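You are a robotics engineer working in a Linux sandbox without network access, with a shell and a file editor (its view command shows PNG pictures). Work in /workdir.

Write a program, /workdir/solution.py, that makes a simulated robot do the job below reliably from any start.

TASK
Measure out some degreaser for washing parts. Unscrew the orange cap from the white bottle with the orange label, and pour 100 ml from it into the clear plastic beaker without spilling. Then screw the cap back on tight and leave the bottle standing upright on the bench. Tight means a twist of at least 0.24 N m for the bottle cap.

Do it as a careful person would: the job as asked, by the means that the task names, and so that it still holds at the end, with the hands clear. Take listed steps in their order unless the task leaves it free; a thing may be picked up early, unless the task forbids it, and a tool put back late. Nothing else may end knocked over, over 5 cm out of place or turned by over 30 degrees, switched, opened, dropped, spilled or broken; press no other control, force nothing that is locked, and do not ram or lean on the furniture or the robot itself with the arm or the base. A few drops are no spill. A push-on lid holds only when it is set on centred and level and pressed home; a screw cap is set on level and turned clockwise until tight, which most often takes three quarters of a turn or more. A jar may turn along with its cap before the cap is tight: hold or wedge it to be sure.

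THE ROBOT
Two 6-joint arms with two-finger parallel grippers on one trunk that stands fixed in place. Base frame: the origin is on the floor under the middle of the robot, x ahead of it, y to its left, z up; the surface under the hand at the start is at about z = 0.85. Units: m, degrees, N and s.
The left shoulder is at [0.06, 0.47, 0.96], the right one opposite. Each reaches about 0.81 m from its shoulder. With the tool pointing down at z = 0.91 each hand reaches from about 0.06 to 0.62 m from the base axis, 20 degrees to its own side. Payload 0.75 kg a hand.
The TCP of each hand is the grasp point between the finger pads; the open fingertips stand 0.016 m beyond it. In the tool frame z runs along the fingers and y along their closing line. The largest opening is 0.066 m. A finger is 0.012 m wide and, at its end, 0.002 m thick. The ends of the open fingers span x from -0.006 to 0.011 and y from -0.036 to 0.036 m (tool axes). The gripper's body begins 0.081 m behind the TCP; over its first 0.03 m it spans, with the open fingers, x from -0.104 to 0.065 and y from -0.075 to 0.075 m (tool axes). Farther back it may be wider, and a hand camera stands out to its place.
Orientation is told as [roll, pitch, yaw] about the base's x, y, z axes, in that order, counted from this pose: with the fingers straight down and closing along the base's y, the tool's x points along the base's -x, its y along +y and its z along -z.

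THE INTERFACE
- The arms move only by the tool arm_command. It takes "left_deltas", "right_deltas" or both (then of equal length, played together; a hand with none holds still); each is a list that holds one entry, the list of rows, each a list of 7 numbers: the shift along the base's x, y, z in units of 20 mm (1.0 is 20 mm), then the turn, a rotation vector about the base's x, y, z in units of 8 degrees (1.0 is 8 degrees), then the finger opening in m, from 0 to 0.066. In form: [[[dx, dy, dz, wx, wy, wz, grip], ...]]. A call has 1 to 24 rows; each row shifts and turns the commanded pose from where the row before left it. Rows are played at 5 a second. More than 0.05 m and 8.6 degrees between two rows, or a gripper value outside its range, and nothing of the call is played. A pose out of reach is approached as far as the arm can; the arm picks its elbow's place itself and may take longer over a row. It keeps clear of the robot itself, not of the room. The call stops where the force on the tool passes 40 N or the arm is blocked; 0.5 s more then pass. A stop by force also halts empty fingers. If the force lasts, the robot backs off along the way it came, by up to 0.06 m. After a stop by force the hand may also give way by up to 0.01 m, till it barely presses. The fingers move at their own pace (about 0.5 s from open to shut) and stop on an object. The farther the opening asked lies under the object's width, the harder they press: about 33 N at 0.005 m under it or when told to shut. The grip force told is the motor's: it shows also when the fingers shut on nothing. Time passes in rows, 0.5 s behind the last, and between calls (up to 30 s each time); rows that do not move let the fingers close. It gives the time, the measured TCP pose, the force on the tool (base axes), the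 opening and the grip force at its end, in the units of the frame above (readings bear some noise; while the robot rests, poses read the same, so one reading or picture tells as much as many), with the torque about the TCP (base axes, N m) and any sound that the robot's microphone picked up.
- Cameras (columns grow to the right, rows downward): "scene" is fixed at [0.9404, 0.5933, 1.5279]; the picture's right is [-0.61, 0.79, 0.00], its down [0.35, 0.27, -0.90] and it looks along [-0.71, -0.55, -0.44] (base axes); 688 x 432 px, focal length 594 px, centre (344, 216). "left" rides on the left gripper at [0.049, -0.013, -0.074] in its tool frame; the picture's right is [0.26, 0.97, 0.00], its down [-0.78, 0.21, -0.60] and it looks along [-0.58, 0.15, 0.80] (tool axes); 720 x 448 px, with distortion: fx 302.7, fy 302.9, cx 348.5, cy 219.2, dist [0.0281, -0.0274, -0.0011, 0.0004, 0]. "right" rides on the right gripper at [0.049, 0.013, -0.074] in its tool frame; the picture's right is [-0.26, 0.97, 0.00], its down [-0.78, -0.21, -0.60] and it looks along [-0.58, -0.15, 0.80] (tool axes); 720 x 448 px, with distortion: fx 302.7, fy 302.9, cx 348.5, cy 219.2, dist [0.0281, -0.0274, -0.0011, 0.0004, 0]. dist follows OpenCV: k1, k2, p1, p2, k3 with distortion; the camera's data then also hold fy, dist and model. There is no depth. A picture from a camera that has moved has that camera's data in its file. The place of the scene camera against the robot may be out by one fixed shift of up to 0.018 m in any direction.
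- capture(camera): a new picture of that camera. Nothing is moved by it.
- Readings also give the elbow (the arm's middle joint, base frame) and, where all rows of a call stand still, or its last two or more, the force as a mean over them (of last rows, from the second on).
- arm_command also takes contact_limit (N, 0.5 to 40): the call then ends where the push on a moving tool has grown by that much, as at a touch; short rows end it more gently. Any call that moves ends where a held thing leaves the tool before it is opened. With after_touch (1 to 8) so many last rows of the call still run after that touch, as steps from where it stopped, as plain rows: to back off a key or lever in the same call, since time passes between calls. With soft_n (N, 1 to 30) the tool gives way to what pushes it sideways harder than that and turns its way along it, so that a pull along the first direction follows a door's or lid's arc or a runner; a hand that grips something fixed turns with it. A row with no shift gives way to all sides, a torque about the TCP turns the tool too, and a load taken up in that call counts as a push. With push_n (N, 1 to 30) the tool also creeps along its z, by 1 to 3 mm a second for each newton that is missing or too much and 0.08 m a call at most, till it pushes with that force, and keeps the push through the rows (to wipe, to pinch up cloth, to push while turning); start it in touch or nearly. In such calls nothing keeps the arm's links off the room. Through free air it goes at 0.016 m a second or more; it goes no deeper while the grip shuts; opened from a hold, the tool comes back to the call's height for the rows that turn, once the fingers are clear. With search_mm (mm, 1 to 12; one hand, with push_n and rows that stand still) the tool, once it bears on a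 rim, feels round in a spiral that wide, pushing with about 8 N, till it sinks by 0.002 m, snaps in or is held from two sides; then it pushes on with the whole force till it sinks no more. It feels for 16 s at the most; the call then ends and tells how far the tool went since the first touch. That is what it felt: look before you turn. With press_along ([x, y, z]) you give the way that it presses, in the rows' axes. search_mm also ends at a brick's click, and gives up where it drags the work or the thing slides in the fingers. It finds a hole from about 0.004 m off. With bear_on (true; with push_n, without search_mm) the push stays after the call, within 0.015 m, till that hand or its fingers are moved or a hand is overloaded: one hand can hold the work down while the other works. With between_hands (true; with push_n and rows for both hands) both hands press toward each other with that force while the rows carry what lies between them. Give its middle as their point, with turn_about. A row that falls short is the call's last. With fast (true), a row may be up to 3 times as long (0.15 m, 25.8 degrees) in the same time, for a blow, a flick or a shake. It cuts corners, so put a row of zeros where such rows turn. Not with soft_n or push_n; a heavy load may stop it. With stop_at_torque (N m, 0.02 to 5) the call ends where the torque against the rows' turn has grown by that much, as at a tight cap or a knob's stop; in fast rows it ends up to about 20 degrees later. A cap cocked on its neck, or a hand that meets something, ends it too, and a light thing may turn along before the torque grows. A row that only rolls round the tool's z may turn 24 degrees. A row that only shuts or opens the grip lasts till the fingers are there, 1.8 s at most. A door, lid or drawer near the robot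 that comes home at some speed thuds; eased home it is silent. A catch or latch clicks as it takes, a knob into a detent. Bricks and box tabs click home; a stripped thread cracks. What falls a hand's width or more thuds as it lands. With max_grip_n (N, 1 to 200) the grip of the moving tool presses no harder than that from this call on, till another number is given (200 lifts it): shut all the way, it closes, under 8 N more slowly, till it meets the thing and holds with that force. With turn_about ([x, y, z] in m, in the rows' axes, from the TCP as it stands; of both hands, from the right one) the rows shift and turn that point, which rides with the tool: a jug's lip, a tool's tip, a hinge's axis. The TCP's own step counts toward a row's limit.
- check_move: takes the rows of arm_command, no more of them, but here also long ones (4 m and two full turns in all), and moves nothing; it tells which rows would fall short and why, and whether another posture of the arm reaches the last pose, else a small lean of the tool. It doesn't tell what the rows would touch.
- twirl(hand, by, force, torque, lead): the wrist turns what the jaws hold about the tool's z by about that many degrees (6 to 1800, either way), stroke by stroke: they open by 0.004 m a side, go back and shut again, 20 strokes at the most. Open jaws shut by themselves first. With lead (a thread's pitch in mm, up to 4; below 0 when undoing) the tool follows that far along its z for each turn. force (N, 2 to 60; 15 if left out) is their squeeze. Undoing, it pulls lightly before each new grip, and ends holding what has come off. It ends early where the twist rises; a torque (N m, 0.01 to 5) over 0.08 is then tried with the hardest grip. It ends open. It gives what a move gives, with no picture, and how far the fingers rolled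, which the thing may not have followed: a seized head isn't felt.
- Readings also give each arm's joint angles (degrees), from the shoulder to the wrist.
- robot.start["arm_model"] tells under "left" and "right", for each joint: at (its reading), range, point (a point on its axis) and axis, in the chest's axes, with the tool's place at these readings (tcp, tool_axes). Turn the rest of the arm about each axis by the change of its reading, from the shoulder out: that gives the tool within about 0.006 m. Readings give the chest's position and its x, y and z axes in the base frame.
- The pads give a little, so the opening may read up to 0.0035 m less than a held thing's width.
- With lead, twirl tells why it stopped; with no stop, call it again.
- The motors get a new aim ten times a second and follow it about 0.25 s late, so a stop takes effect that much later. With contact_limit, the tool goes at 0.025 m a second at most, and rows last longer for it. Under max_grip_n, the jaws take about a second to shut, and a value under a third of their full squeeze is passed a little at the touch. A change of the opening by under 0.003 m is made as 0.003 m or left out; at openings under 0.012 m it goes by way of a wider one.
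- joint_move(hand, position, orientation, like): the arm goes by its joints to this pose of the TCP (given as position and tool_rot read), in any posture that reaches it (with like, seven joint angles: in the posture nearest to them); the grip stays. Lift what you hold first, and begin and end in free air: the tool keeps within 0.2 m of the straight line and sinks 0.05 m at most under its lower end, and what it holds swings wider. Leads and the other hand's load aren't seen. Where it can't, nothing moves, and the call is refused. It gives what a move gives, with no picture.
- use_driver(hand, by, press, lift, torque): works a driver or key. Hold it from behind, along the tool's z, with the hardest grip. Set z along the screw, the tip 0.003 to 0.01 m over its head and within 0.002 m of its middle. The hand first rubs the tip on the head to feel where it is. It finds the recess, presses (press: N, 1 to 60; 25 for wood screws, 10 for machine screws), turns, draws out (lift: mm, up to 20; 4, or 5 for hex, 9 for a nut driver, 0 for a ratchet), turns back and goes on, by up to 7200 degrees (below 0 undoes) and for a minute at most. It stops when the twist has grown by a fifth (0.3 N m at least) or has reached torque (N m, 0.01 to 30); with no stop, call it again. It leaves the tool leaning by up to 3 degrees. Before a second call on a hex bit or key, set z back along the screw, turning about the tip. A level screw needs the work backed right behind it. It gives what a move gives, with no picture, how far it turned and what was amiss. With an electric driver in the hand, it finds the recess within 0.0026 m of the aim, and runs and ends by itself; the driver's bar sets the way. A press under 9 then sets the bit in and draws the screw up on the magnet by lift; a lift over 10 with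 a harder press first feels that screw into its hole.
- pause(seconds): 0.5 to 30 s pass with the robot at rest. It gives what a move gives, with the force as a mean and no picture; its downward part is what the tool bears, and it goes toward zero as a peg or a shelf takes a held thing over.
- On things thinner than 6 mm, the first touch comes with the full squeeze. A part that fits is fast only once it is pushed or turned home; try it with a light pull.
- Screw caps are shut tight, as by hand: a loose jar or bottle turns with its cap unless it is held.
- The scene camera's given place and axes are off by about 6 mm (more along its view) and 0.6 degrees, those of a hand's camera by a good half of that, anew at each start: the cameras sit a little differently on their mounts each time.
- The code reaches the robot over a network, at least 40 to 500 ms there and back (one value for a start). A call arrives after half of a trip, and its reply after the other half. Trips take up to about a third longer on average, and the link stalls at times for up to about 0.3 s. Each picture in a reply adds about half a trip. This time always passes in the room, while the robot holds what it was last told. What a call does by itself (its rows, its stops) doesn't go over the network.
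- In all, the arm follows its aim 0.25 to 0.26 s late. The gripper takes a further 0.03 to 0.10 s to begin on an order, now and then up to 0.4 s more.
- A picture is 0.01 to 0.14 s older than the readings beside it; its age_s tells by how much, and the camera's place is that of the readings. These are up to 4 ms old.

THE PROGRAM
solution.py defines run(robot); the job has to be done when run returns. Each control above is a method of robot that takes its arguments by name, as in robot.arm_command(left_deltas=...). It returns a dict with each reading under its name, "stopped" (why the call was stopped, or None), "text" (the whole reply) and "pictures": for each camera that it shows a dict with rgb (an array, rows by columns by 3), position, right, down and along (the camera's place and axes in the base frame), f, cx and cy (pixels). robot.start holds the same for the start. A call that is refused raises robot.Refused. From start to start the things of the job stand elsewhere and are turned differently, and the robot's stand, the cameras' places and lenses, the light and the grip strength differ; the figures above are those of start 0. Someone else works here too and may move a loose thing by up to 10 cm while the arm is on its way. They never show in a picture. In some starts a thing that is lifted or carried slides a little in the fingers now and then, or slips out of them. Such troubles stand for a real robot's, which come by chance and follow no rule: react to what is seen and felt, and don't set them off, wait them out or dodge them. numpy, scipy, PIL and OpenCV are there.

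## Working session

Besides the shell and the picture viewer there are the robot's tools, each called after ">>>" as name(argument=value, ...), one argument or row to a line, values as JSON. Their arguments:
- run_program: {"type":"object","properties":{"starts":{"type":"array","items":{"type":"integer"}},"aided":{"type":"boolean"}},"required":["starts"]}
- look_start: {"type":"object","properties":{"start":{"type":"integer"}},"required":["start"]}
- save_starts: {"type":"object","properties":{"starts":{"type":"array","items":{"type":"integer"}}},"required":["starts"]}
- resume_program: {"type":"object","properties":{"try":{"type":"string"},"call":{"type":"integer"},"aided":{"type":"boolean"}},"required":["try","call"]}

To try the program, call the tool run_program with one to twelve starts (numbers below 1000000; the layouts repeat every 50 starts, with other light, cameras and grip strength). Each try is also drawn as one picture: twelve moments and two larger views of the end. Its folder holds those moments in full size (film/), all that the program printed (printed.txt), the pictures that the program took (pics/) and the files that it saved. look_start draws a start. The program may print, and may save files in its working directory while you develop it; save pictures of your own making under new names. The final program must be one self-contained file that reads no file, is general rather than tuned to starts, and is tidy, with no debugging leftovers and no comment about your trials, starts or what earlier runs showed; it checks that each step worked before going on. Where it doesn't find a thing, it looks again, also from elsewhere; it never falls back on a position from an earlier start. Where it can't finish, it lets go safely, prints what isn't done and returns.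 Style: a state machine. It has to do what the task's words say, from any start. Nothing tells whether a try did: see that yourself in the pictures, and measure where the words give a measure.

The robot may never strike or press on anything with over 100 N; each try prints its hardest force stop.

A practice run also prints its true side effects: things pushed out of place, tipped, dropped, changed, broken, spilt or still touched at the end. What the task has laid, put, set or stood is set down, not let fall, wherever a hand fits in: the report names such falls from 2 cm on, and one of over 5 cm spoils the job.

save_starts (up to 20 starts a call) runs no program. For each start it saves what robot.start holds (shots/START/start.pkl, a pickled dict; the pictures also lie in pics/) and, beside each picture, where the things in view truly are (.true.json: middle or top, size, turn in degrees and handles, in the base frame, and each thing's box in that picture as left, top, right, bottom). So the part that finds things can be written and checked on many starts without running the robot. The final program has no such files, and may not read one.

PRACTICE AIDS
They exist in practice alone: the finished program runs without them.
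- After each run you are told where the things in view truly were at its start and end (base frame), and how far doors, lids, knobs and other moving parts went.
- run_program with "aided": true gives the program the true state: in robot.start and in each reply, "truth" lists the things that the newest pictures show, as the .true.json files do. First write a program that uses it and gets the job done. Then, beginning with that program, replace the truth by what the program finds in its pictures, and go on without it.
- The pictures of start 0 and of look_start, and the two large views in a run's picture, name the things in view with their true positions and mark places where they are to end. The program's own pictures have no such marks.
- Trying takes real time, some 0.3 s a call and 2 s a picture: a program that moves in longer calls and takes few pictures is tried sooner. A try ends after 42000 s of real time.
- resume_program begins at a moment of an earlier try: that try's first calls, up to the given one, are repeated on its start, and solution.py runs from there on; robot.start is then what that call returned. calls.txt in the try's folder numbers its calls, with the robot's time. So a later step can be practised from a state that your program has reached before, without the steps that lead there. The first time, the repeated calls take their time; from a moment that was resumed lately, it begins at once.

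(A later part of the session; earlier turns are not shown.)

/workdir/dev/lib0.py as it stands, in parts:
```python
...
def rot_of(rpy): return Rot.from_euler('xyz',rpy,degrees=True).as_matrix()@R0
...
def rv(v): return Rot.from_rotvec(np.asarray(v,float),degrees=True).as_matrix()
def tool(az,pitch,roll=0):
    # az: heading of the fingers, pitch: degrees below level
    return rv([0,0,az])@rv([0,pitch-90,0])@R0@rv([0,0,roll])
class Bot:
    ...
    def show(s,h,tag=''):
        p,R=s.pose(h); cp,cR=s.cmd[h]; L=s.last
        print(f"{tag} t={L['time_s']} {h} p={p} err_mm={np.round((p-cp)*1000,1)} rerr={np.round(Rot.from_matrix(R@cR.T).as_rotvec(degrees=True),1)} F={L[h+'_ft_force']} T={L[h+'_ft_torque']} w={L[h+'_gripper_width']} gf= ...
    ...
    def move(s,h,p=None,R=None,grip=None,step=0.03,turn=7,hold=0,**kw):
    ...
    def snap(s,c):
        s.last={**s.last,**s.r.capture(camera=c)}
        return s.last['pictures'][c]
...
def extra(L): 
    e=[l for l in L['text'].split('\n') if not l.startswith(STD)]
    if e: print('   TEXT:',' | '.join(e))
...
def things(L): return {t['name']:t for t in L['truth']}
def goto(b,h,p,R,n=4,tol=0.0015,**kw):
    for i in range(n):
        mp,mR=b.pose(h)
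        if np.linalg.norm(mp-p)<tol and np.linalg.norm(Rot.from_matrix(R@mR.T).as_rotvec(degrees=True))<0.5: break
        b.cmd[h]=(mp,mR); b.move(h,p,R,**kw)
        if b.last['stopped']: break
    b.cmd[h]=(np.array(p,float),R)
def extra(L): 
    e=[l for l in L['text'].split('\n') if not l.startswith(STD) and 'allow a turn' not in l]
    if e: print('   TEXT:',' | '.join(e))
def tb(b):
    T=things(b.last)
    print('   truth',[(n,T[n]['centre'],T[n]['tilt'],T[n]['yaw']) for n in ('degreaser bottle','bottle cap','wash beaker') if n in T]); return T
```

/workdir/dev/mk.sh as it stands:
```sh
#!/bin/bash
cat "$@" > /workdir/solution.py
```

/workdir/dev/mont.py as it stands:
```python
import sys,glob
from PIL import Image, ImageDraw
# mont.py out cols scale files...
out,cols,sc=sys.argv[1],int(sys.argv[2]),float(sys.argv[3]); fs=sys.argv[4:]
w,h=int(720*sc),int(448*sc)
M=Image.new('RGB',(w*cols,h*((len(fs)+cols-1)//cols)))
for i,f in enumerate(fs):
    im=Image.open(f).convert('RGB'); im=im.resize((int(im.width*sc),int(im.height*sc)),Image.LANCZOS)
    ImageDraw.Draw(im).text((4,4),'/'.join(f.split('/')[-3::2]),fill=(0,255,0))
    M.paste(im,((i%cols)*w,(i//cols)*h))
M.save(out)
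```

>>> resume_program(
  try="011_start14",
  call=82,
  aided=true,
)

```text
start 14: the program ran to its end; ended at 177 s after 33 calls; force stops 0; side effects: degreaser tipped; spilled 46 ml or g; wash jar was pushed out of place; degreaser is still touched; degreaser/cap is still touched; something was spilt; picture: runs/012_start14/film.png
truly, at the start (base frame, m): degreaser bottle middle [0.461, 0.126, 0.944], turned -108.0 degrees; wash beaker middle [0.499, -0.142, 0.895], turned -118.0 degrees; bottle cap middle [0.461, 0.126, 1.033], turned -108.0 degrees; yellow harness brake connector middle [0.599, 0.189, 0.865], turned -60.0 degrees; blue-ringed harness throttle connector middle [0.609, 0.203, 0.868], turned -80.0 degrees; green harness display connector middle [0.62, 0.201, 0.876], turned -59.0 degrees; yellow-ringed harness brake connector middle [0.607, 0.228, 0.864], turned -121.0 degrees; wiring harness middle [0.595, 0.239, 0.857], turned 163.0 degrees; harness branch middle [0.629, 0.249, 0.869]; harness branch middle [0.632, 0.244, 0.865]; harness branch middle [0.633, 0.247, 0.858]; harness cable middle [0.64, 0.219, 0.859]
truly, at the end (base frame, m): degreaser bottle middle [0.538, -0.231, 0.932], turned -156.0 degrees; wash beaker middle [0.545, -0.09, 0.895], turned -123.0 degrees; bottle cap middle [0.444, -0.035, 0.995], turned -170.0 degrees; nail brush middle [0.57, -0.42, 0.867], turned -5.0 degrees; left brake handle middle [0.683, -0.012, 0.862], turned to -0.0 degrees (shut 0.0, open 22.0); right brake handle middle [0.663, 0.106, 0.862], turned to -0.0 degrees (shut 0.0, open 22.0); left brake lever middle [0.702, 0.052, 0.865], turned -90.0 degrees; brake lever lead middle [0.699, 0.058, 0.855]; left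 brake plug middle [0.718, 0.076, 0.854], turned 26.0 degrees; right brake lever middle [0.725, 0.13, 0.865], turned -90.0 degrees; left barrel adjuster middle [0.752, 0.062, 0.865], turned to 0.0 degrees (shut 0.0, open 1800.0); motor power plug middle [0.834, -0.054, 0.856], turned -165.0 degrees; microfibre cloth middle [0.43, -0.562, 0.853], its own corners [[0.32, -0.467, 0.854], [0.335, -0.669, 0.853], [0.539, -0.657, 0.855], [0.526, -0.452, 0.856]], 100% lying open; bike battery middle [0.815, -0.46, 0.895], turned -90.0 degrees; brake lever lead middle [0.743, 0.122, 0.855]; wrapped motor power lead middle [0.787, 0.027, 0.86]
truly, parts that move: left brake handle turns from 0 (shut) to 22 (open) degrees: -0 at the start, -0 to -0 on the way, -0 at the end; right brake handle turns from 0 (shut) to 22 (open) degrees: -0 at the start, -0 to -0 on the way, -0 at the end; left barrel adjuster turns from 0 (shut) to 1800 (open) degrees: 0 at the start, 0 to 0 on the way, 0 at the end
], 70, -153.0), ('bottle cap', [0.443, -0.035, 0.995], 40, -170.0), ('wash beaker', [0.545, -0.09, 0.895], 0, -123.0)]
{'name': 'wash beaker', 'yaw': -123.0, 'tilt': 0, 'foot_top_z': [0.85, 0.94]}
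tilt71 t=168.9 right p=[ 0.5268 -0.2145  0.9373] err_mm=[-3.6  7.5 -9. ] rerr=[-1.3  0.5  1.4] F=[-1.7, 6.4, 2.9] T=[0.27, 0.52, -0.03] w=0.0637 gf=33.2 q=[30.2, 26.2, 0.0, 124.5, 4.7, -59.7, -74.4] stop=None
   truth [('degreaser bottle', [0.539, -0.232, 0.934], 73, -154.0), ('bottle cap', [0.443, -0.035, 0.995], 40, -170.0), ('wash beaker', [0.545, -0.09, 0.895], 0, -123.0)]
{'name': 'wash beaker', 'yaw': -123.0, 'tilt': 0, 'foot_top_z': [0.85, 0.94]}
tilt74 t=170.7 right p=[ 0.5264 -0.2145  0.9362] err_mm=[ -4.9   9.4 -10.2] rerr=[-1.5  0.8  1.8] F=[-1.7, 7.4, 3.3] T=[0.35, 0.71, 0.05] w=0.0637 gf=33.0 q=[30.0, 26.3, 0.0, 124.6, 4.2, -59.6, -77.0] stop=None
   truth [('degreaser bottle', [0.539, -0.232, 0.934], 75, -154.0), ('bottle cap', [0.444, -0.035, 0.995], 40, -170.0), ('wash beaker', [0.545, -0.09, 0.895], 0, -123.0)]
{'name': 'wash beaker', 'yaw': -123.0, 'tilt': 0, 'foot_top_z': [0.85, 0.94]}
tilt77 t=172.4 right p=[ 0.5262 -0.2142  0.9356] err_mm=[ -5.8  11.3 -12.3] rerr=[-1.2  1.1  2. ] F=[-4.2, 8.9, -2.1] T=[0.68, -0.03, -0.18] w=0.0637 gf=33.0 q=[30.0, 26.3, 0.0, 124.6, 3.9, -59.5, -79.5] stop=None
   truth [('degreaser bottle', [0.539, -0.232, 0.934], 78, -155.0), ('bottle cap', [0.443, -0.035, 0.995], 40, -170.0), ('wash beaker', [0.545, -0.09, 0.895], 0, -123.0)]
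{'name': 'wash beaker', 'yaw': -123.0, 'tilt': 0, 'foot_top_z': [0.85, 0.94]}
tilt80 t=174.1 right p=[ 0.5257 -0.2138  0.9346] err_mm=[ -7.   13.2 -15.5] rerr=[-0.9  1.4  2.3] F=[-1.5, 10.0, -5.5] T=[0.89, 0.05, 0.07] w=0.0637 gf=33.1 q=[29.8, 26.3, 0.0, 124.7, 3.2, -59.3, -81.8] stop=None
   truth [('degreaser bottle', [0.539, -0.232, 0.934], 81, -155.0), ('bottle cap', [0.444, -0.035, 0.995], 40, -170.0), ('wash beaker', [0.545, -0.09, 0.895], 0, -123.0)]
{'name': 'wash beaker', 'yaw': -123.0, 'tilt': 0, 'foot_top_z': [0.85, 0.94]}
tilt83 t=175.9 right p=[ 0.5248 -0.2133  0.9317] err_mm=[ -8.5  14.9 -20.7] rerr=[-1.4  2.   2.8] F=[0.0, 11.3, -7.1] T=[0.7, 0.36, -0.1] w=0.0637 gf=33.3 q=[29.7, 26.3, 0.0, 124.7, 2.6, -58.7, -84.7] stop=None
   truth [('degreaser bottle', [0.538, -0.231, 0.932], 84, -156.0), ('bottle cap', [0.443, -0.035, 0.995], 40, -170.0), ('wash beaker', [0.545, -0.09, 0.895], 0, -123.0)]
{'name': 'wash beaker', 'yaw': -123.0, 'tilt': 0, 'foot_top_z': [0.85, 0.94]}
```

```bash
cd /workdir && d=$(ls -d runs/* | tail -1); grep -v "^{" $d/printed.txt | head -18 | cut -c1-170 | sed "s/('bottle cap.*-170.0), //"; ls $d/pics/*.png | tail -15 | xargs -n1 basename | tr '\n' ' '; L=($(ls $d/pics/*.png | tail -15)); python3 dev/mont.py dev/v.png 2 1 ${L[1]} ${L[14]} ${L[12]} ${L[13]}
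```

```text
tilt20 t=149.5 right p=[ 0.5178 -0.1948  1.0252] err_mm=[-0.1  0.1 -0.1] rerr=[-0.5 -0.6  0.1] F=[1.7, 0.3, 4.2] T=[-0.17, 0.41, 0.15] w=0.0637 gf=32.8 q=[34.7, 13.2, 0.0
tilt35 t=152.3 right p=[ 0.5172 -0.1963  0.9844] err_mm=[-1.3 -0.2 -2.9] rerr=[-0.4  0.3  0.1] F=[-5.2, -1.7, 3.1] T=[0.0, 0.52, 0.0] w=0.0637 gf=32.7 q=[34.5, 18.8, 0.0,
tilt45 t=153.9 right p=[ 0.5203 -0.1989  0.9705] err_mm=[ 0.6 -0.1  0.5] rerr=[0.1 0.  0.3] F=[-4.4, -2.0, 3.1] T=[0.01, 0.49, -0.07] w=0.0637 gf=32.7 q=[33.7, 21.5, 0.0,
tilt50 t=156.3 right p=[ 0.522  -0.2014  0.9725] err_mm=[-0.2  2.7 10.4] rerr=[ 1.7 -1.1  0.4] F=[-7.6, -0.7, 10.4] T=[0.83, 0.68, 0.01] w=0.0634 gf=31.7 q=[33.1, 22.1, 0
   truth [('degreaser bottle', [0.534, -0.217, 0.966], 49, -149.0), ('wash beaker', [0.501, -0.144, 0.896], 2, -118.0)
tilt53 t=158.5 right p=[ 0.5245 -0.2053  0.9746] err_mm=[ 0.9  1.9 16.9] rerr=[ 2.9 -1.1  0.3] F=[-7.2, -0.8, 18.0] T=[0.65, 1.38, 0.12] w=0.0634 gf=32.3 q=[32.5, 22.1, 0
   truth [('degreaser bottle', [0.536, -0.222, 0.968], 51, -149.0), ('wash beaker', [0.503, -0.146, 0.898], 5, -117.0)
tilt56 t=160.1 right p=[ 0.5283 -0.212   0.976 ] err_mm=[ 3.4 -1.9 22.1] rerr=[ 3.5 -1.7 -0.4] F=[-7.8, -4.3, 21.3] T=[0.65, 1.49, 0.3] w=0.0634 gf=31.3 q=[31.5, 22.3, 0.
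   truth [('degreaser bottle', [0.541, -0.23, 0.97], 54, -151.0), ('wash beaker', [0.508, -0.15, 0.901], 11, -116.0)]
tilt59 t=161.8 right p=[ 0.5284 -0.2153  0.9441] err_mm=[ 2.3 -2.5 -7.1] rerr=[-1.7  0.  -0.2] F=[1.1, 2.0, 2.9] T=[0.28, -0.05, -0.15] w=0.0637 gf=33.0 q=[30.9, 25.4, 0.
   truth [('degreaser bottle', [0.54, -0.232, 0.939], 61, -152.0), ('wash beaker', [0.53, -0.129, 0.91], 34, -128.0)]
tilt62 t=163.5 right p=[ 0.5271 -0.2142  0.94  ] err_mm=[-0.2  1.2 -8.7] rerr=[-1.3  0.7  0.3] F=[1.1, 2.9, 2.3] T=[0.31, 0.4, -0.04] w=0.0637 gf=33.3 q=[30.9, 25.8, 0.0,
   truth [('degreaser bottle', [0.539, -0.232, 0.935], 63, -152.0), ('wash beaker', [0.545, -0.09, 0.895], 0, -123.0)]
tilt65 t=165.2 right p=[ 0.5266 -0.2141  0.9381] err_mm=[-1.8  3.7 -8.3] rerr=[-1.7  0.3  0.8] F=[-0.9, 4.1, 1.8] T=[0.38, 0.08, 0.01] w=0.0637 gf=33.0 q=[30.6, 26.1, 0.0
   truth [('degreaser bottle', [0.539, -0.232, 0.934], 67, -153.0), ('wash beaker', [0.545, -0.09, 0.895], 0, -123.0)]
tilt68 t=167.2 right p=[ 0.5269 -0.2144  0.9374] err_mm=[-2.6  5.6 -8.9] rerr=[-1.7  0.4  1.4] F=[-1.4, 5.8, 0.6] T=[0.51, -0.01, -0.04] w=0.0637 gf=33.1 q=[30.3, 26.2, 0
   truth [('degreaser bottle', [0.539, -0.232, 0.934], 70, -153.0), ('wash beaker', [0.545, -0.09, 0.895], 0, -123.0)]
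tilt71 t=168.9 right p=[ 0.5268 -0.2145  0.9373] err_mm=[-3.6  7.5 -9. ] rerr=[-1.3  0.5  1.4] F=[-1.7, 6.4, 2.9] T=[0.27, 0.52, -0.03] w=0.0637 gf=33.2 q=[30.2, 26.2, 0.
115_left.png 117_scene.png 119_left.png 121_left.png 123_left.png 125_left.png 128_left.png 130_left.png 132_left.png 134_left.png 136_left.png 139_left.png 141_left.png 142_right.png 143_scene.png 
```

View /workdir/dev/v.png

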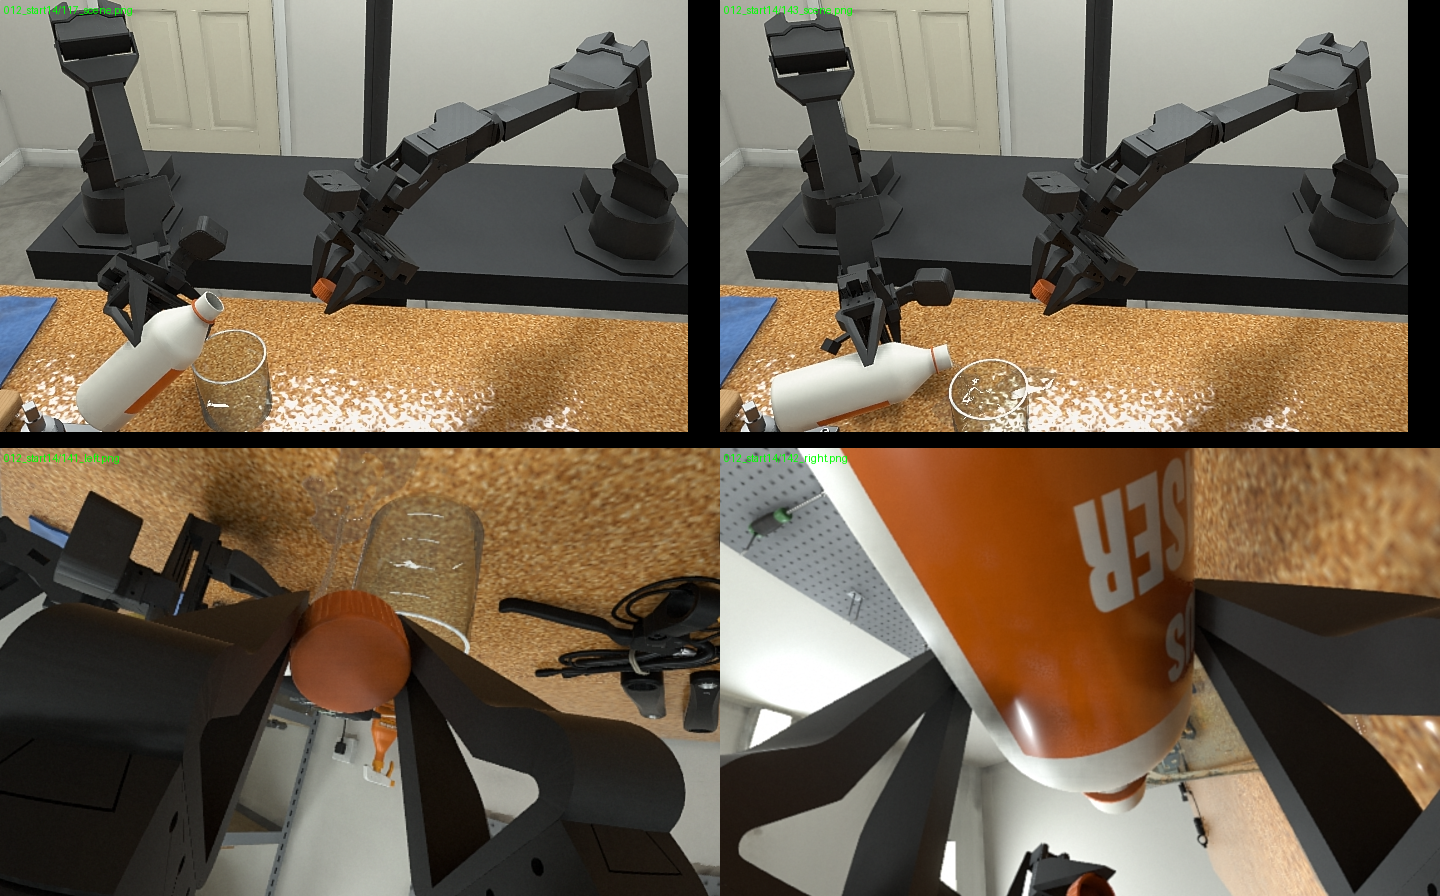

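```bash
cd /workdir
cat > dev/vol.py <<'E'
import numpy as np
s=np.linspace(0,.188,377); r=np.interp(s,[0,.002,.0021,.135,.168,.188],[0,0,.033,.033,.013,.013])
def V(th,head=0):
    t=np.radians(th)
    # liquid where z*cos - x*sin <= level ; x toward the low side
    lev=.188*np.cos(t)-.013*np.sin(t)+head
    x0=np.clip((s*np.cos(t)-lev)/np.sin(t)/np.maximum(r,1e-9),-1,1)
    return np.trapezoid(r*r*(np.arccos(x0)-x0*np.sqrt(1-x0*x0)),s)*1e6
for th in (10,30,40,50,55,60,65,70,72,74,76,78,80,82,84,86,88,90,95): print(th,round(V(th)),round(V(th,.002)))
E
python3 dev/vol.py | tr '\n' ';'
cat > dev/e1.py <<'E'
def unit(a): return np.array([math.cos(math.radians(a)),math.sin(math.radians(a)),0])
K=np.array([0.499,-0.142,0.895])
m=np.array([-0.085,0,0.005])
az=math.degrees(math.atan2(K[1]+.47,K[0]-.06))-12; d=unit(az+90)
def pose(th):
    h=np.interp(th,[0,20,35,45,55,65,75,90],[.21,.18,.15,.13,.11,.085,.065,.055]); back=np.interp(th,[0,20,35,45],[.08,.05,.03,.01])
    R=tool(az,0,-th)
    lip=m+[0,-0.014,0]
    return np.array([K[0],K[1],0.94+h])-back*d-R@lip,R
def run(robot):
    b=Bot(robot)
    for th in (20,35,50,60,70):
        goto(b,'right',*pose(th),step=0.01,turn=3,n=2); b.show('right',f'tilt{th}'); extra(b.last)
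    b.snap('left'); b.snap('scene'); tb(b)
    for th in range(72,87,2):
        b.move('right',*pose(th),step=0.01,turn=1); b.show('right',f'tilt{th}'); extra(b.last)
        b.snap('left'); t=things(b.last)['degreaser bottle']; print(t['centre'],t['tilt'])
    for i in range(3):
        robot.pause(seconds=2); b.snap('left')
    b.snap('right'); b.snap('scene')
    b.move('right',*pose(70),step=0.01,turn=4)
    b.snap('left'); print(things(b.last)['wash beaker'])
E
dev/mk.sh dev/lib0.py dev/e1.py
```

```text
10 522 523;30 519 520;40 517 519;50 512 515;55 504 509;60 492 499;65 474 483;70 446 457;72 430 443;74 410 425;76 384 402;78 352 371;80 316 336;82 278 299;84 239 260;86 201 222;88 163 183;90 127 146;95 49 64;
```

>>> resume_program(
  try="011_start14",
  call=82,
  aided=true,
)

```text
start 14: the program ran to its end; ended at 184 s after 37 calls; force stops 0; side effects: degreaser tipped; degreaser is still touched; degreaser/cap is still touched; picture: runs/013_start14/film.png
truly, at the start (base frame, m): degreaser bottle middle [0.461, 0.126, 0.944], turned -108.0 degrees; wash beaker middle [0.499, -0.142, 0.895], turned -118.0 degrees; bottle cap middle [0.461, 0.126, 1.033], turned -108.0 degrees; yellow harness brake connector middle [0.599, 0.189, 0.865], turned -60.0 degrees; blue-ringed harness throttle connector middle [0.609, 0.203, 0.868], turned -80.0 degrees; green harness display connector middle [0.62, 0.201, 0.876], turned -59.0 degrees; yellow-ringed harness brake connector middle [0.607, 0.228, 0.864], turned -121.0 degrees; wiring harness middle [0.595, 0.239, 0.857], turned 163.0 degrees; harness branch middle [0.629, 0.249, 0.869]; harness branch middle [0.632, 0.244, 0.865]; harness branch middle [0.633, 0.247, 0.858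]; harness cable middle [0.64, 0.219, 0.859]
truly, at the end (base frame, m): degreaser bottle middle [0.543, -0.242, 0.963], turned -156.0 degrees; wash beaker middle [0.499, -0.142, 0.895], turned -118.0 degrees; bottle cap middle [0.444, -0.036, 0.994], turned -170.0 degrees; lock ring middle [0.6, -0.33, 0.9], turned -90.0 degrees; nail brush middle [0.57, -0.42, 0.867], turned -5.0 degrees; left brake handle middle [0.683, -0.012, 0.862], turned to -0.0 degrees (shut 0.0, open 22.0); right brake handle middle [0.663, 0.106, 0.862], turned to -0.0 degrees (shut 0.0, open 22.0); left brake lever middle [0.702, 0.052, 0.865], turned -90.0 degrees; brake lever lead middle [0.699, 0.058, 0.855]; left brake plug middle [0.718, 0.076, 0.854], turned 26.0 degrees; right brake lever middle [0.725, 0.13, 0.865], turned -90.0 degrees; left barrel adjuster middle [0.752, 0.062, 0.865], turned to 0.0 degrees (shut 0.0, open 1800.0); bike battery middle [0.815, -0.46, 0.895], turned -90.0 degrees; microfibre cloth middle [0.43, -0.562, 0.853], its own corners [[0.32, -0.467, 0.854], [0.335, -0.669, 0.853], [0.539, -0.657, 0.855], [0.526, -0.452, 0.856]], 100% lying open; brake lever lead middle [0.743, 0.122, 0.855]; motor power plug middle [0.834, -0.054, 0.856], turned -165.0 degrees
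truly, parts that move: left brake handle turns from 0 (shut) to 22 (open) degrees: -0 at the start, -0 to -0 on the way, -0 at the end; right brake handle turns from 0 (shut) to 22 (open) degrees: -0 at the start, -0 to -0 on the way, -0 at the end; left barrel adjuster turns from 0 (shut) to 1800 (open) degrees: 0 at the start, 0 to 0 on the way, 0 at the end
.47, 0.1] w=0.0637 gf=32.4 q=[31.2, 19.4, 0.0, 124.3, 7.6, -54.2, -64.8] stop=None
tilt70 t=159.5 right p=[ 0.5297 -0.2227  0.9714] err_mm=[-0.4 -1.3 -1.4] rerr=[-0.4 -0.2 -0.1] F=[-4.2, -1.6, 2.1] T=[0.19, 0.2, -0.08] w=0.0637 gf=33.2 q=[29.6, 20.9, 0.0, 124.8, 6.0, -55.9, -73.8] stop=None
   truth [('degreaser bottle', [0.542, -0.241, 0.968], 71, -155.0), ('bottle cap', [0.443, -0.035, 0.996], 40, -170.0), ('wash beaker', [0.499, -0.142, 0.895], 0, -118.0)]
tilt72 t=161.4 right p=[ 0.53   -0.2232  0.971 ] err_mm=[-0.7 -0.5 -0.4] rerr=[-0.3 -0.1  0. ] F=[-3.5, -0.1, 2.0] T=[0.33, -0.08, -0.09] w=0.0637 gf=32.7 q=[29.5, 20.9, 0.0, 124.8, 5.7, -55.8, -75.5] stop=None
[0.542, -0.241, 0.968] 72
tilt74 t=162.8 right p=[ 0.5307 -0.2239  0.9686] err_mm=[-0.6 -0.  -1.5] rerr=[-0.2 -0.2  0.1] F=[-2.3, 0.4, 4.1] T=[0.04, 0.52, -0.1] w=0.0637 gf=33.4 q=[29.3, 21.4, 0.0, 124.8, 5.3, -56.4, -77.2] stop=None
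[0.543, -0.242, 0.966] 75
tilt76 t=164.3 right p=[ 0.5316 -0.2252  0.9677] err_mm=[-0.2 -0.2 -2.5] rerr=[-0.2 -0.1  0.1] F=[-2.9, 0.8, 0.0] T=[0.34, -0.18, -0.12] w=0.0637 gf=32.7 q=[29.0, 21.5, 0.0, 124.8, 4.9, -56.4, -79.0] stop=None
[0.544, -0.244, 0.966] 77
tilt78 t=165.8 right p=[ 0.5317 -0.2255  0.9673] err_mm=[-0.6  0.5 -4.3] rerr=[-0.4 -0.1  0.4] F=[-2.4, 1.3, 1.3] T=[0.12, 0.34, -0.11] w=0.0637 gf=33.1 q=[28.8, 21.5, 0.0, 124.8, 4.5, -56.3, -81.0] stop=None
[0.544, -0.244, 0.966] 79
tilt80 t=167.3 right p=[ 0.5315 -0.2254  0.967 ] err_mm=[-1.2  1.6 -6.1] rerr=[-0.4  0.1  0.4] F=[-0.2, 0.5, -3.2] T=[0.31, -0.28, 0.14] w=0.0637 gf=33.2 q=[28.8, 21.5, 0.0, 124.8, 4.4, -56.3, -82.8] stop=None
[0.544, -0.244, 0.966] 81
tilt82 t=168.8 right p=[ 0.5313 -0.2254  0.965 ] err_mm=[-1.8  2.4 -9.6] rerr=[-0.7  0.4  0.7] F=[-1.6, 1.8, -5.8] T=[0.41, -0.21, -0.14] w=0.0637 gf=33.0 q=[28.6, 21.5, 0.0, 124.8, 3.9, -55.8, -84.6] stop=None
[0.544, -0.244, 0.965] 83
tilt84 t=170.3 right p=[ 0.5314 -0.2254  0.9644] err_mm=[ -2.    3.2 -11.8] rerr=[-0.6  0.6  0.8] F=[-0.8, 3.7, -7.3] T=[0.43, -0.18, -0.15] w=0.0637 gf=33.1 q=[28.5, 21.5, 0.0, 124.9, 3.6, -55.6, -86.4] stop=None
[0.544, -0.244, 0.965] 85
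tilt86 t=171.8 right p=[ 0.5313 -0.2254  0.9629] err_mm=[ -2.5   3.9 -14.9] rerr=[-0.9  1.   1. ] F=[-1.4, 3.5, -9.7] T=[0.41, -0.2, -0.19] w=0.0637 gf=32.9 q=[28.4, 21.5, 0.0, 124.9, 3.2, -55.1, -88.2] stop=None
[0.544, -0.244, 0.964] 87
{'name': 'wash beaker', 'centre': [0.499, -0.142, 0.895], 'size': [0.086, 0.086, 0.09], 'yaw': -118.0, 'tilt': 0, 'foot_top_z': [0.85, 0.94]}
```

```bash
cd /workdir; d=$(ls -d runs/* | tail -1); echo $d; tail -12 $d/calls.txt | tr '\n' ';'; L=($(ls $d/pics/*.png | tail -16)); echo ${L[@]##*/}; python3 - <<E
from PIL import Image
L="${L[@]}".split()
sel=[L[i] for i in (0,6,7,8,9,10,12,15)]
M=Image.new('RGB',(400*4,360*2))
for i,f in enumerate(sel): M.paste(Image.open(f).crop((260,0,460,180)).resize((400,360),Image.BICUBIC),((i%4)*400,(i//4)*360))
M.save('dev/v.png')
E
```

```text
runs/013_start14
108 171.8 s arm_command;109 172.0 s capture;110 174.8 s pause;111 175.1 s capture;112 178.0 s pause;113 178.2 s capture;114 181.0 s pause;115 181.2 s capture;116 181.6 s capture;117 182.0 s capture;118 183.8 s arm_command;119 184.0 s capture;118_left.png 119_scene.png 121_left.png 123_left.png 125_left.png 127_left.png 129_left.png 132_left.png 134_left.png 136_left.png 138_left.png 141_left.png 143_left.png 144_right.png 145_scene.png 147_left.png
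```

View /workdir/dev/v.png

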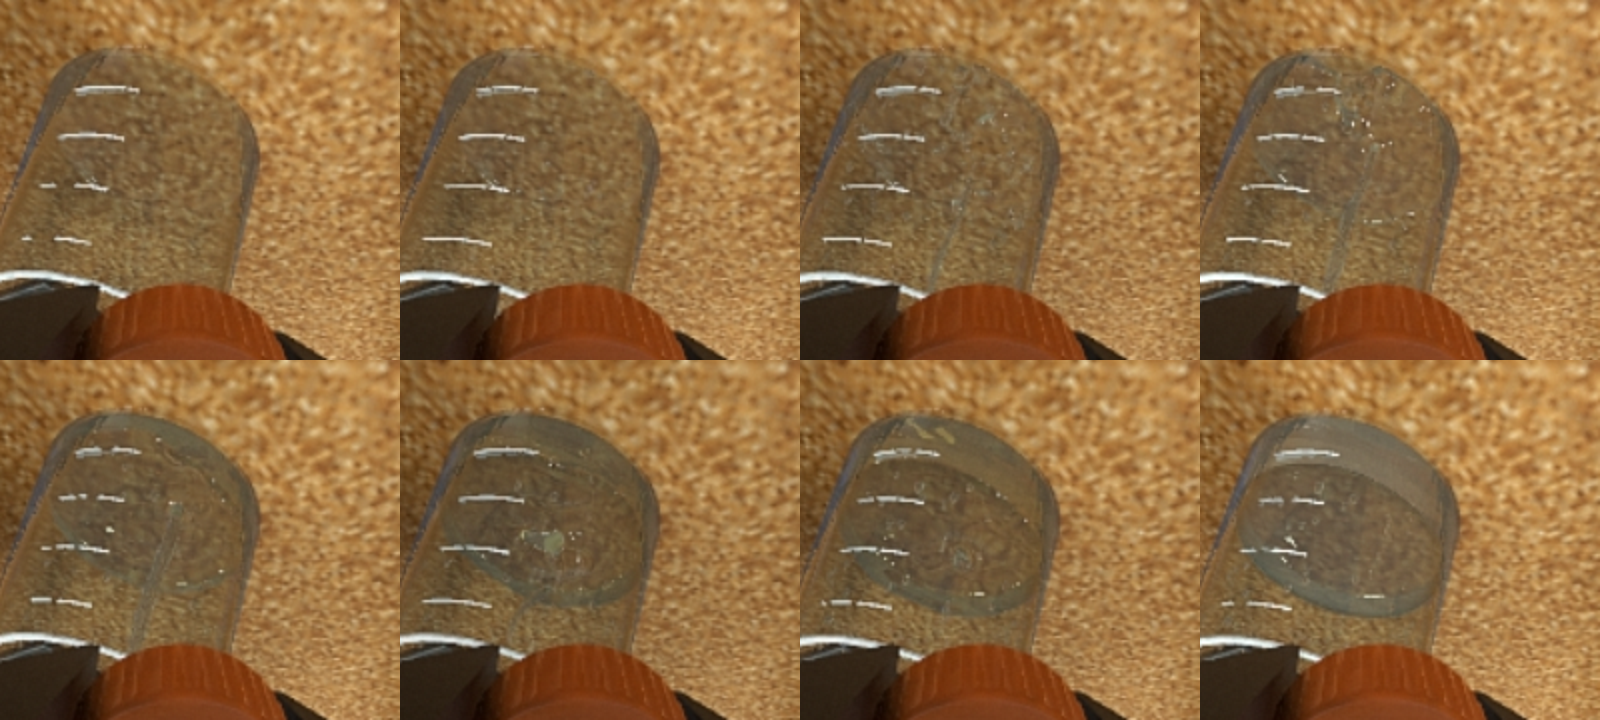

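```bash
cd /workdir
cat > dev/camerr.py <<'E'
exec(open('dev/lib0.py').read())
import json
from scipy.optimize import least_squares
def proj(c,P,dR=np.eye(3)):
    M=np.array([c['right'],c['down'],c['along']]); X=(np.atleast_2d(P)-c['position'])@dR@M.T
    x,y=X[:,0]/X[:,2],X[:,1]/X[:,2]; k=c.get('dist',np.zeros(5)); r=x*x+y*y; g=1+k[0]*r+k[1]*r*r+k[4]*r**3
    return np.c_[c['f']*(x*g+2*k[2]*x*y+k[3]*(r+2*x*x))+c['cx'],c.get('fy',c['f'])*(y*g+k[2]*(r+2*y*y)+2*k[3]*x*y)+c['cy']]
for s in range(0,30,2):
    d=pickle.load(open(f'shots/{s}/start.pkl','rb'))
    line=f'{s:2d} '
    for h in('left','right'):
        c=d['pictures'][h]; R=rot_of(d[h+'_tool_rot'])
        T=[t for t in json.load(open(f'shots/{s}/pics/000_{h}.true.json'))['things'] if 'box' in t and max(t['size'])<0.06 and 0<t['box'][0] and t['box'][2]<719 and 0<t['box'][1] and t['box'][3]<447]
        line+=f" | {h} cam {np.round(R.T@(c['position']-d[h+'_position'])*1000)} f={c['f']} n={len(T)}"
        if len(T)>=2:
            P=np.array([t['centre'] for t in T]); U=np.array([[(t['box'][0]+t['box'][2])/2,(t['box'][1]+t['box'][3])/2] for t in T])
            o=least_squares(lambda w:np.r_[(proj(c,P,rv(w))-U).ravel(),w*.3],np.zeros(3),loss='soft_l1')
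            line+=f" rot {np.round(o.x,1)} med {np.median(abs(o.fun)):.1f}"
    print(line)
# bench edge from the lock ring
print({s:[t['centre'][:2] for c in('scene','right') for t in json.load(open(f'shots/{s}/pics/000_{c}.true.json'))['things'] if t['name']=='lock ring'][:1] for s in range(30)})
E
python3 dev/camerr.py
```

```text
 0  | left cam [ 49. -13. -75.] f=302.7 n=1 | right cam [ 48.  13. -73.] f=302.7 n=2 rot [1. 3. 0.] med 0.3Traceback (most recent call last):
  File "/workdir/dev/camerr.py", line 13, in <module>
    T=[t for t in json.load(open(f'shots/{s}/pics/000_{h}.true.json'))['things'] if 'box' in t and max(t['size'])<0.06 and 0<t['box'][0] and t['box'][2]<719 and 0<t['box'][1] and t['box'][3]<447]
                                                                                                       ~^^^^^^^^
KeyError: 'size'
```

```bash
cd /workdir && sed -i "s/max(t\['size'\])<0.06/max(t.get('size',[1]))<0.09/" dev/camerr.py && python3 dev/camerr.py
```

```text
 0  | left cam [ 49. -13. -75.] f=302.7 n=1 | right cam [ 48.  13. -73.] f=302.7 n=2 rot [1. 3. 0.] med 0.3
 2  | left cam [ 49. -13. -74.] f=302.7 n=5 rot [-2.6 -0.9  1.1] med 0.3 | right cam [ 49.  13. -73.] f=302.7 n=1
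 4  | left cam [ 49. -13. -74.] f=302.7 n=6 rot [-2.6 -1.3 -0.8] med 0.5 | right cam [ 49.  12. -74.] f=302.7 n=1
 6  | left cam [ 48. -13. -75.] f=302.7 n=6 rot [ 5.  -0.1 -1.8] med 0.3 | right cam [ 49.  14. -74.] f=302.7 n=5 rot [ 2.6 -0.3 -4.5] med 0.9
 8  | left cam [ 49. -13. -74.] f=302.7 n=1 | right cam [ 48.  12. -74.] f=302.7 n=1
10  | left cam [ 48. -13. -75.] f=302.7 n=3 rot [ 1.6 -3.   2.9] med 0.6 | right cam [ 47.  13. -73.] f=302.7 n=0
12  | left cam [ 49. -13. -74.] f=302.7 n=6 rot [ 0.5  0.6 -0.9] med 0.3 | right cam [ 48.  13. -74.] f=302.7 n=2 rot [-0.1 -1.7 -3. ] med 0.2
14  | left cam [ 49. -13. -75.] f=302.7 n=6 rot [-2.5  1.7  1.9] med 0.4 | right cam [ 48.  14. -73.] f=302.7 n=1
16  | left cam [ 49. -13. -74.] f=302.7 n=5 rot [ 0.9 -2.1 -3.1] med 0.7 | right cam [ 49.  12. -73.] f=302.7 n=0
18  | left cam [ 48. -13. -75.] f=302.7 n=1 | right cam [ 48.  14. -73.] f=302.7 n=1
20  | left cam [ 49. -13. -74.] f=302.7 n=2 rot [ 1.9 -3.4 -2.6] med 0.8 | right cam [ 48.  13. -74.] f=302.7 n=2 rot [-1.7  1.2 -2.6] med 0.5
22  | left cam [ 49. -13. -74.] f=302.7 n=0 | right cam [ 48.  13. -74.] f=302.7 n=0
24  | left cam [ 49. -13. -75.] f=302.7 n=6 rot [ 1.9  0.3 -4.2] med 0.8 | right cam [ 48.  14. -74.] f=302.7 n=0
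26  | left cam [ 49. -13. -75.] f=302.7 n=1 | right cam [ 50.  13. -73.] f=302.7 n=1
28  | left cam [ 49. -13. -75.] f=302.7 n=1 | right cam [ 49.  12. -73.] f=302.7 n=0
{0: [[0.6, -0.38]], 1: [[0.55, -0.33]], 2: [], 3: [], 4: [[0.55, -0.38]], 5: [], 6: [[0.55, -0.33]], 7: [], 8: [[0.55, -0.38]], 9: [], 10: [], 11: [], 12: [[0.55, -0.28]], 13: [], 14: [], 15: [], 16: [], 17: [], 18: [[0.55, -0.38]], 19: [], 20: [[0.55, -0.33]], 21: [], 22: [], 23: [[0.55, -0.33]], 24: [], 25: [], 26: [], 27: [[0.6, -0.28]], 28: [], 29: []}
```

```bash
cd /workdir && cat > dev/util.py <<'E'
import json,glob,pickle,numpy as np,cv2
from PIL import Image
def load(f):
    c=json.load(open(f[:-4]+'.json'))
    c={k:(np.array(v) if isinstance(v,list) else v) for k,v in c.items()}
    c['rgb']=np.array(Image.open(f).convert('RGB')); return c
def truth(s): return {t['name']:t for c in('scene','left','right') for t in json.load(open(f'shots/{s}/pics/000_{c}.true.json'))['things']}
def sheet(ims,cols,out='dev/v.png'):
    h=max(i.shape[0] for i in ims); w=max(i.shape[1] for i in ims)
    M=np.zeros((h*((len(ims)+cols-1)//cols),w*cols,3),np.uint8)
    for k,i in enumerate(ims): M[(k//cols)*h:(k//cols)*h+i.shape[0],(k%cols)*w:(k%cols)*w+i.shape[1]]=i if i.ndim==3 else i[...,None]
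    Image.fromarray(M).save(out)
E
cat > dev/t.py <<'E'
exec(open('dev/util.py').read())
for s,uv in((0,(497,431)),(3,(300,240)),(14,(344,297)),(6,(344,291)),(8,(344,291))):
    c=load(f'shots/{s}/pics/000_scene.png'); d=c['along']+c['right']*(uv[0]-c['cx'])/c['f']+c['down']*(uv[1]-c['cy'])/c['f']
    print(s,(c['position']+d*(0.85-c['position'][2])/d[2]).round(3))
fs=['shots/21/pics/000_scene.png','shots/10/pics/000_scene.png','runs/005_start14/pics/006_right.png','runs/008_start14/pics/077_left.png','runs/007_start14/pics/050_left.png','shots/3/pics/000_scene.png']
ims=[]
for f in fs:
    x=cv2.GaussianBlur(load(f)['rgb'].astype(np.float32),(0,0),0.8); R,G,B=x[...,0],x[...,1],x[...,2]
    a=(R-G-0.9*np.maximum(G-B,0))/(R+20)
    ims.append(np.clip(128+a*350,0,255).astype(np.uint8))
sheet([cv2.resize(i,None,fx=.7,fy=.7,interpolation=cv2.INTER_AREA) for i in ims],3)
E
python3 dev/t.py
```

```text
0 [0.289 0.374 0.85 ]
3 [ 0.301 -0.012  0.85 ]
14 [ 0.272 -0.038  0.85 ]
6 [ 0.235 -0.092  0.85 ]
8 [0.235 0.085 0.85 ]
```

View /workdir/dev/v.png

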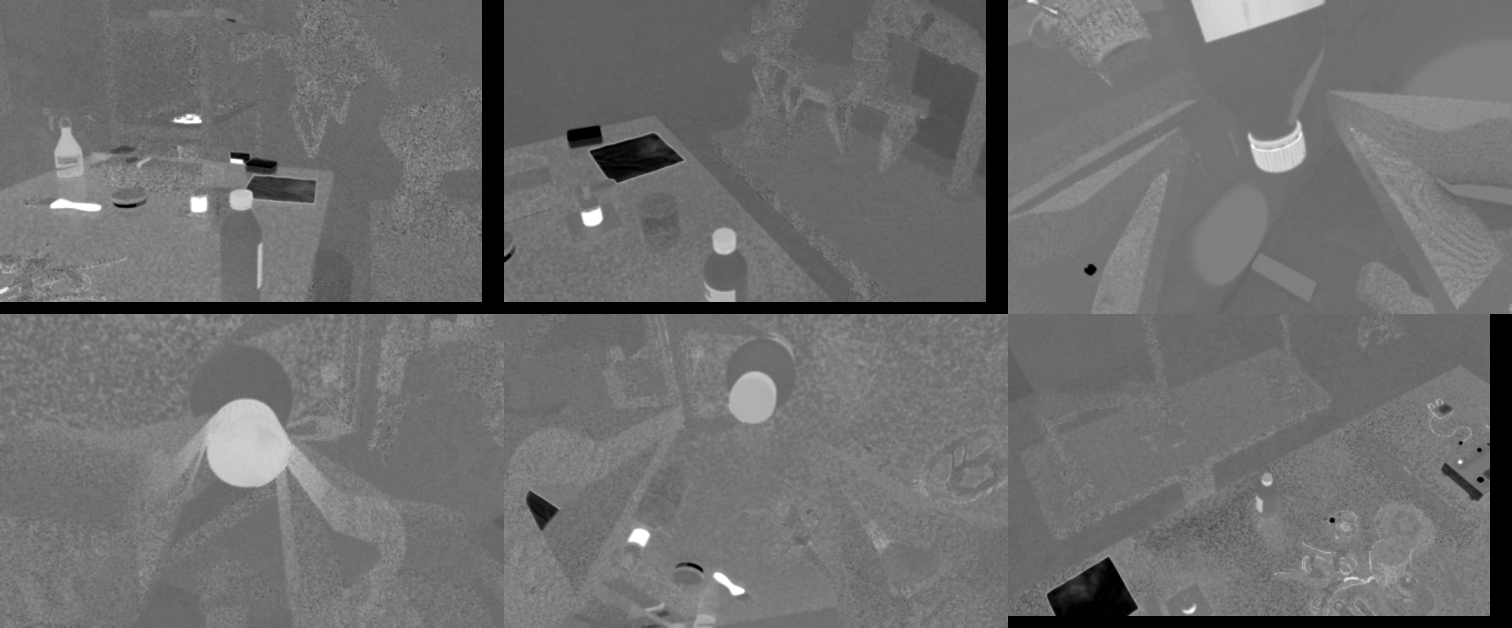

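```bash
cd /workdir
cat > dev/t.py <<'E'
exec(open('dev/util.py').read())
a=load('runs/005_start14/pics/006_right.png')['rgb'][20:270,230:480]
b=load('runs/010_start14/pics/093_left.png')['rgb'][0:170,250:420]
c=load('runs/013_start14/pics/144_right.png')['rgb'][250:400,320:470]
sheet([cv2.resize(i,(600,600),interpolation=cv2.INTER_CUBIC) for i in (a,b,c)],3)
E
python3 dev/t.py
```

```text
(no output)
```

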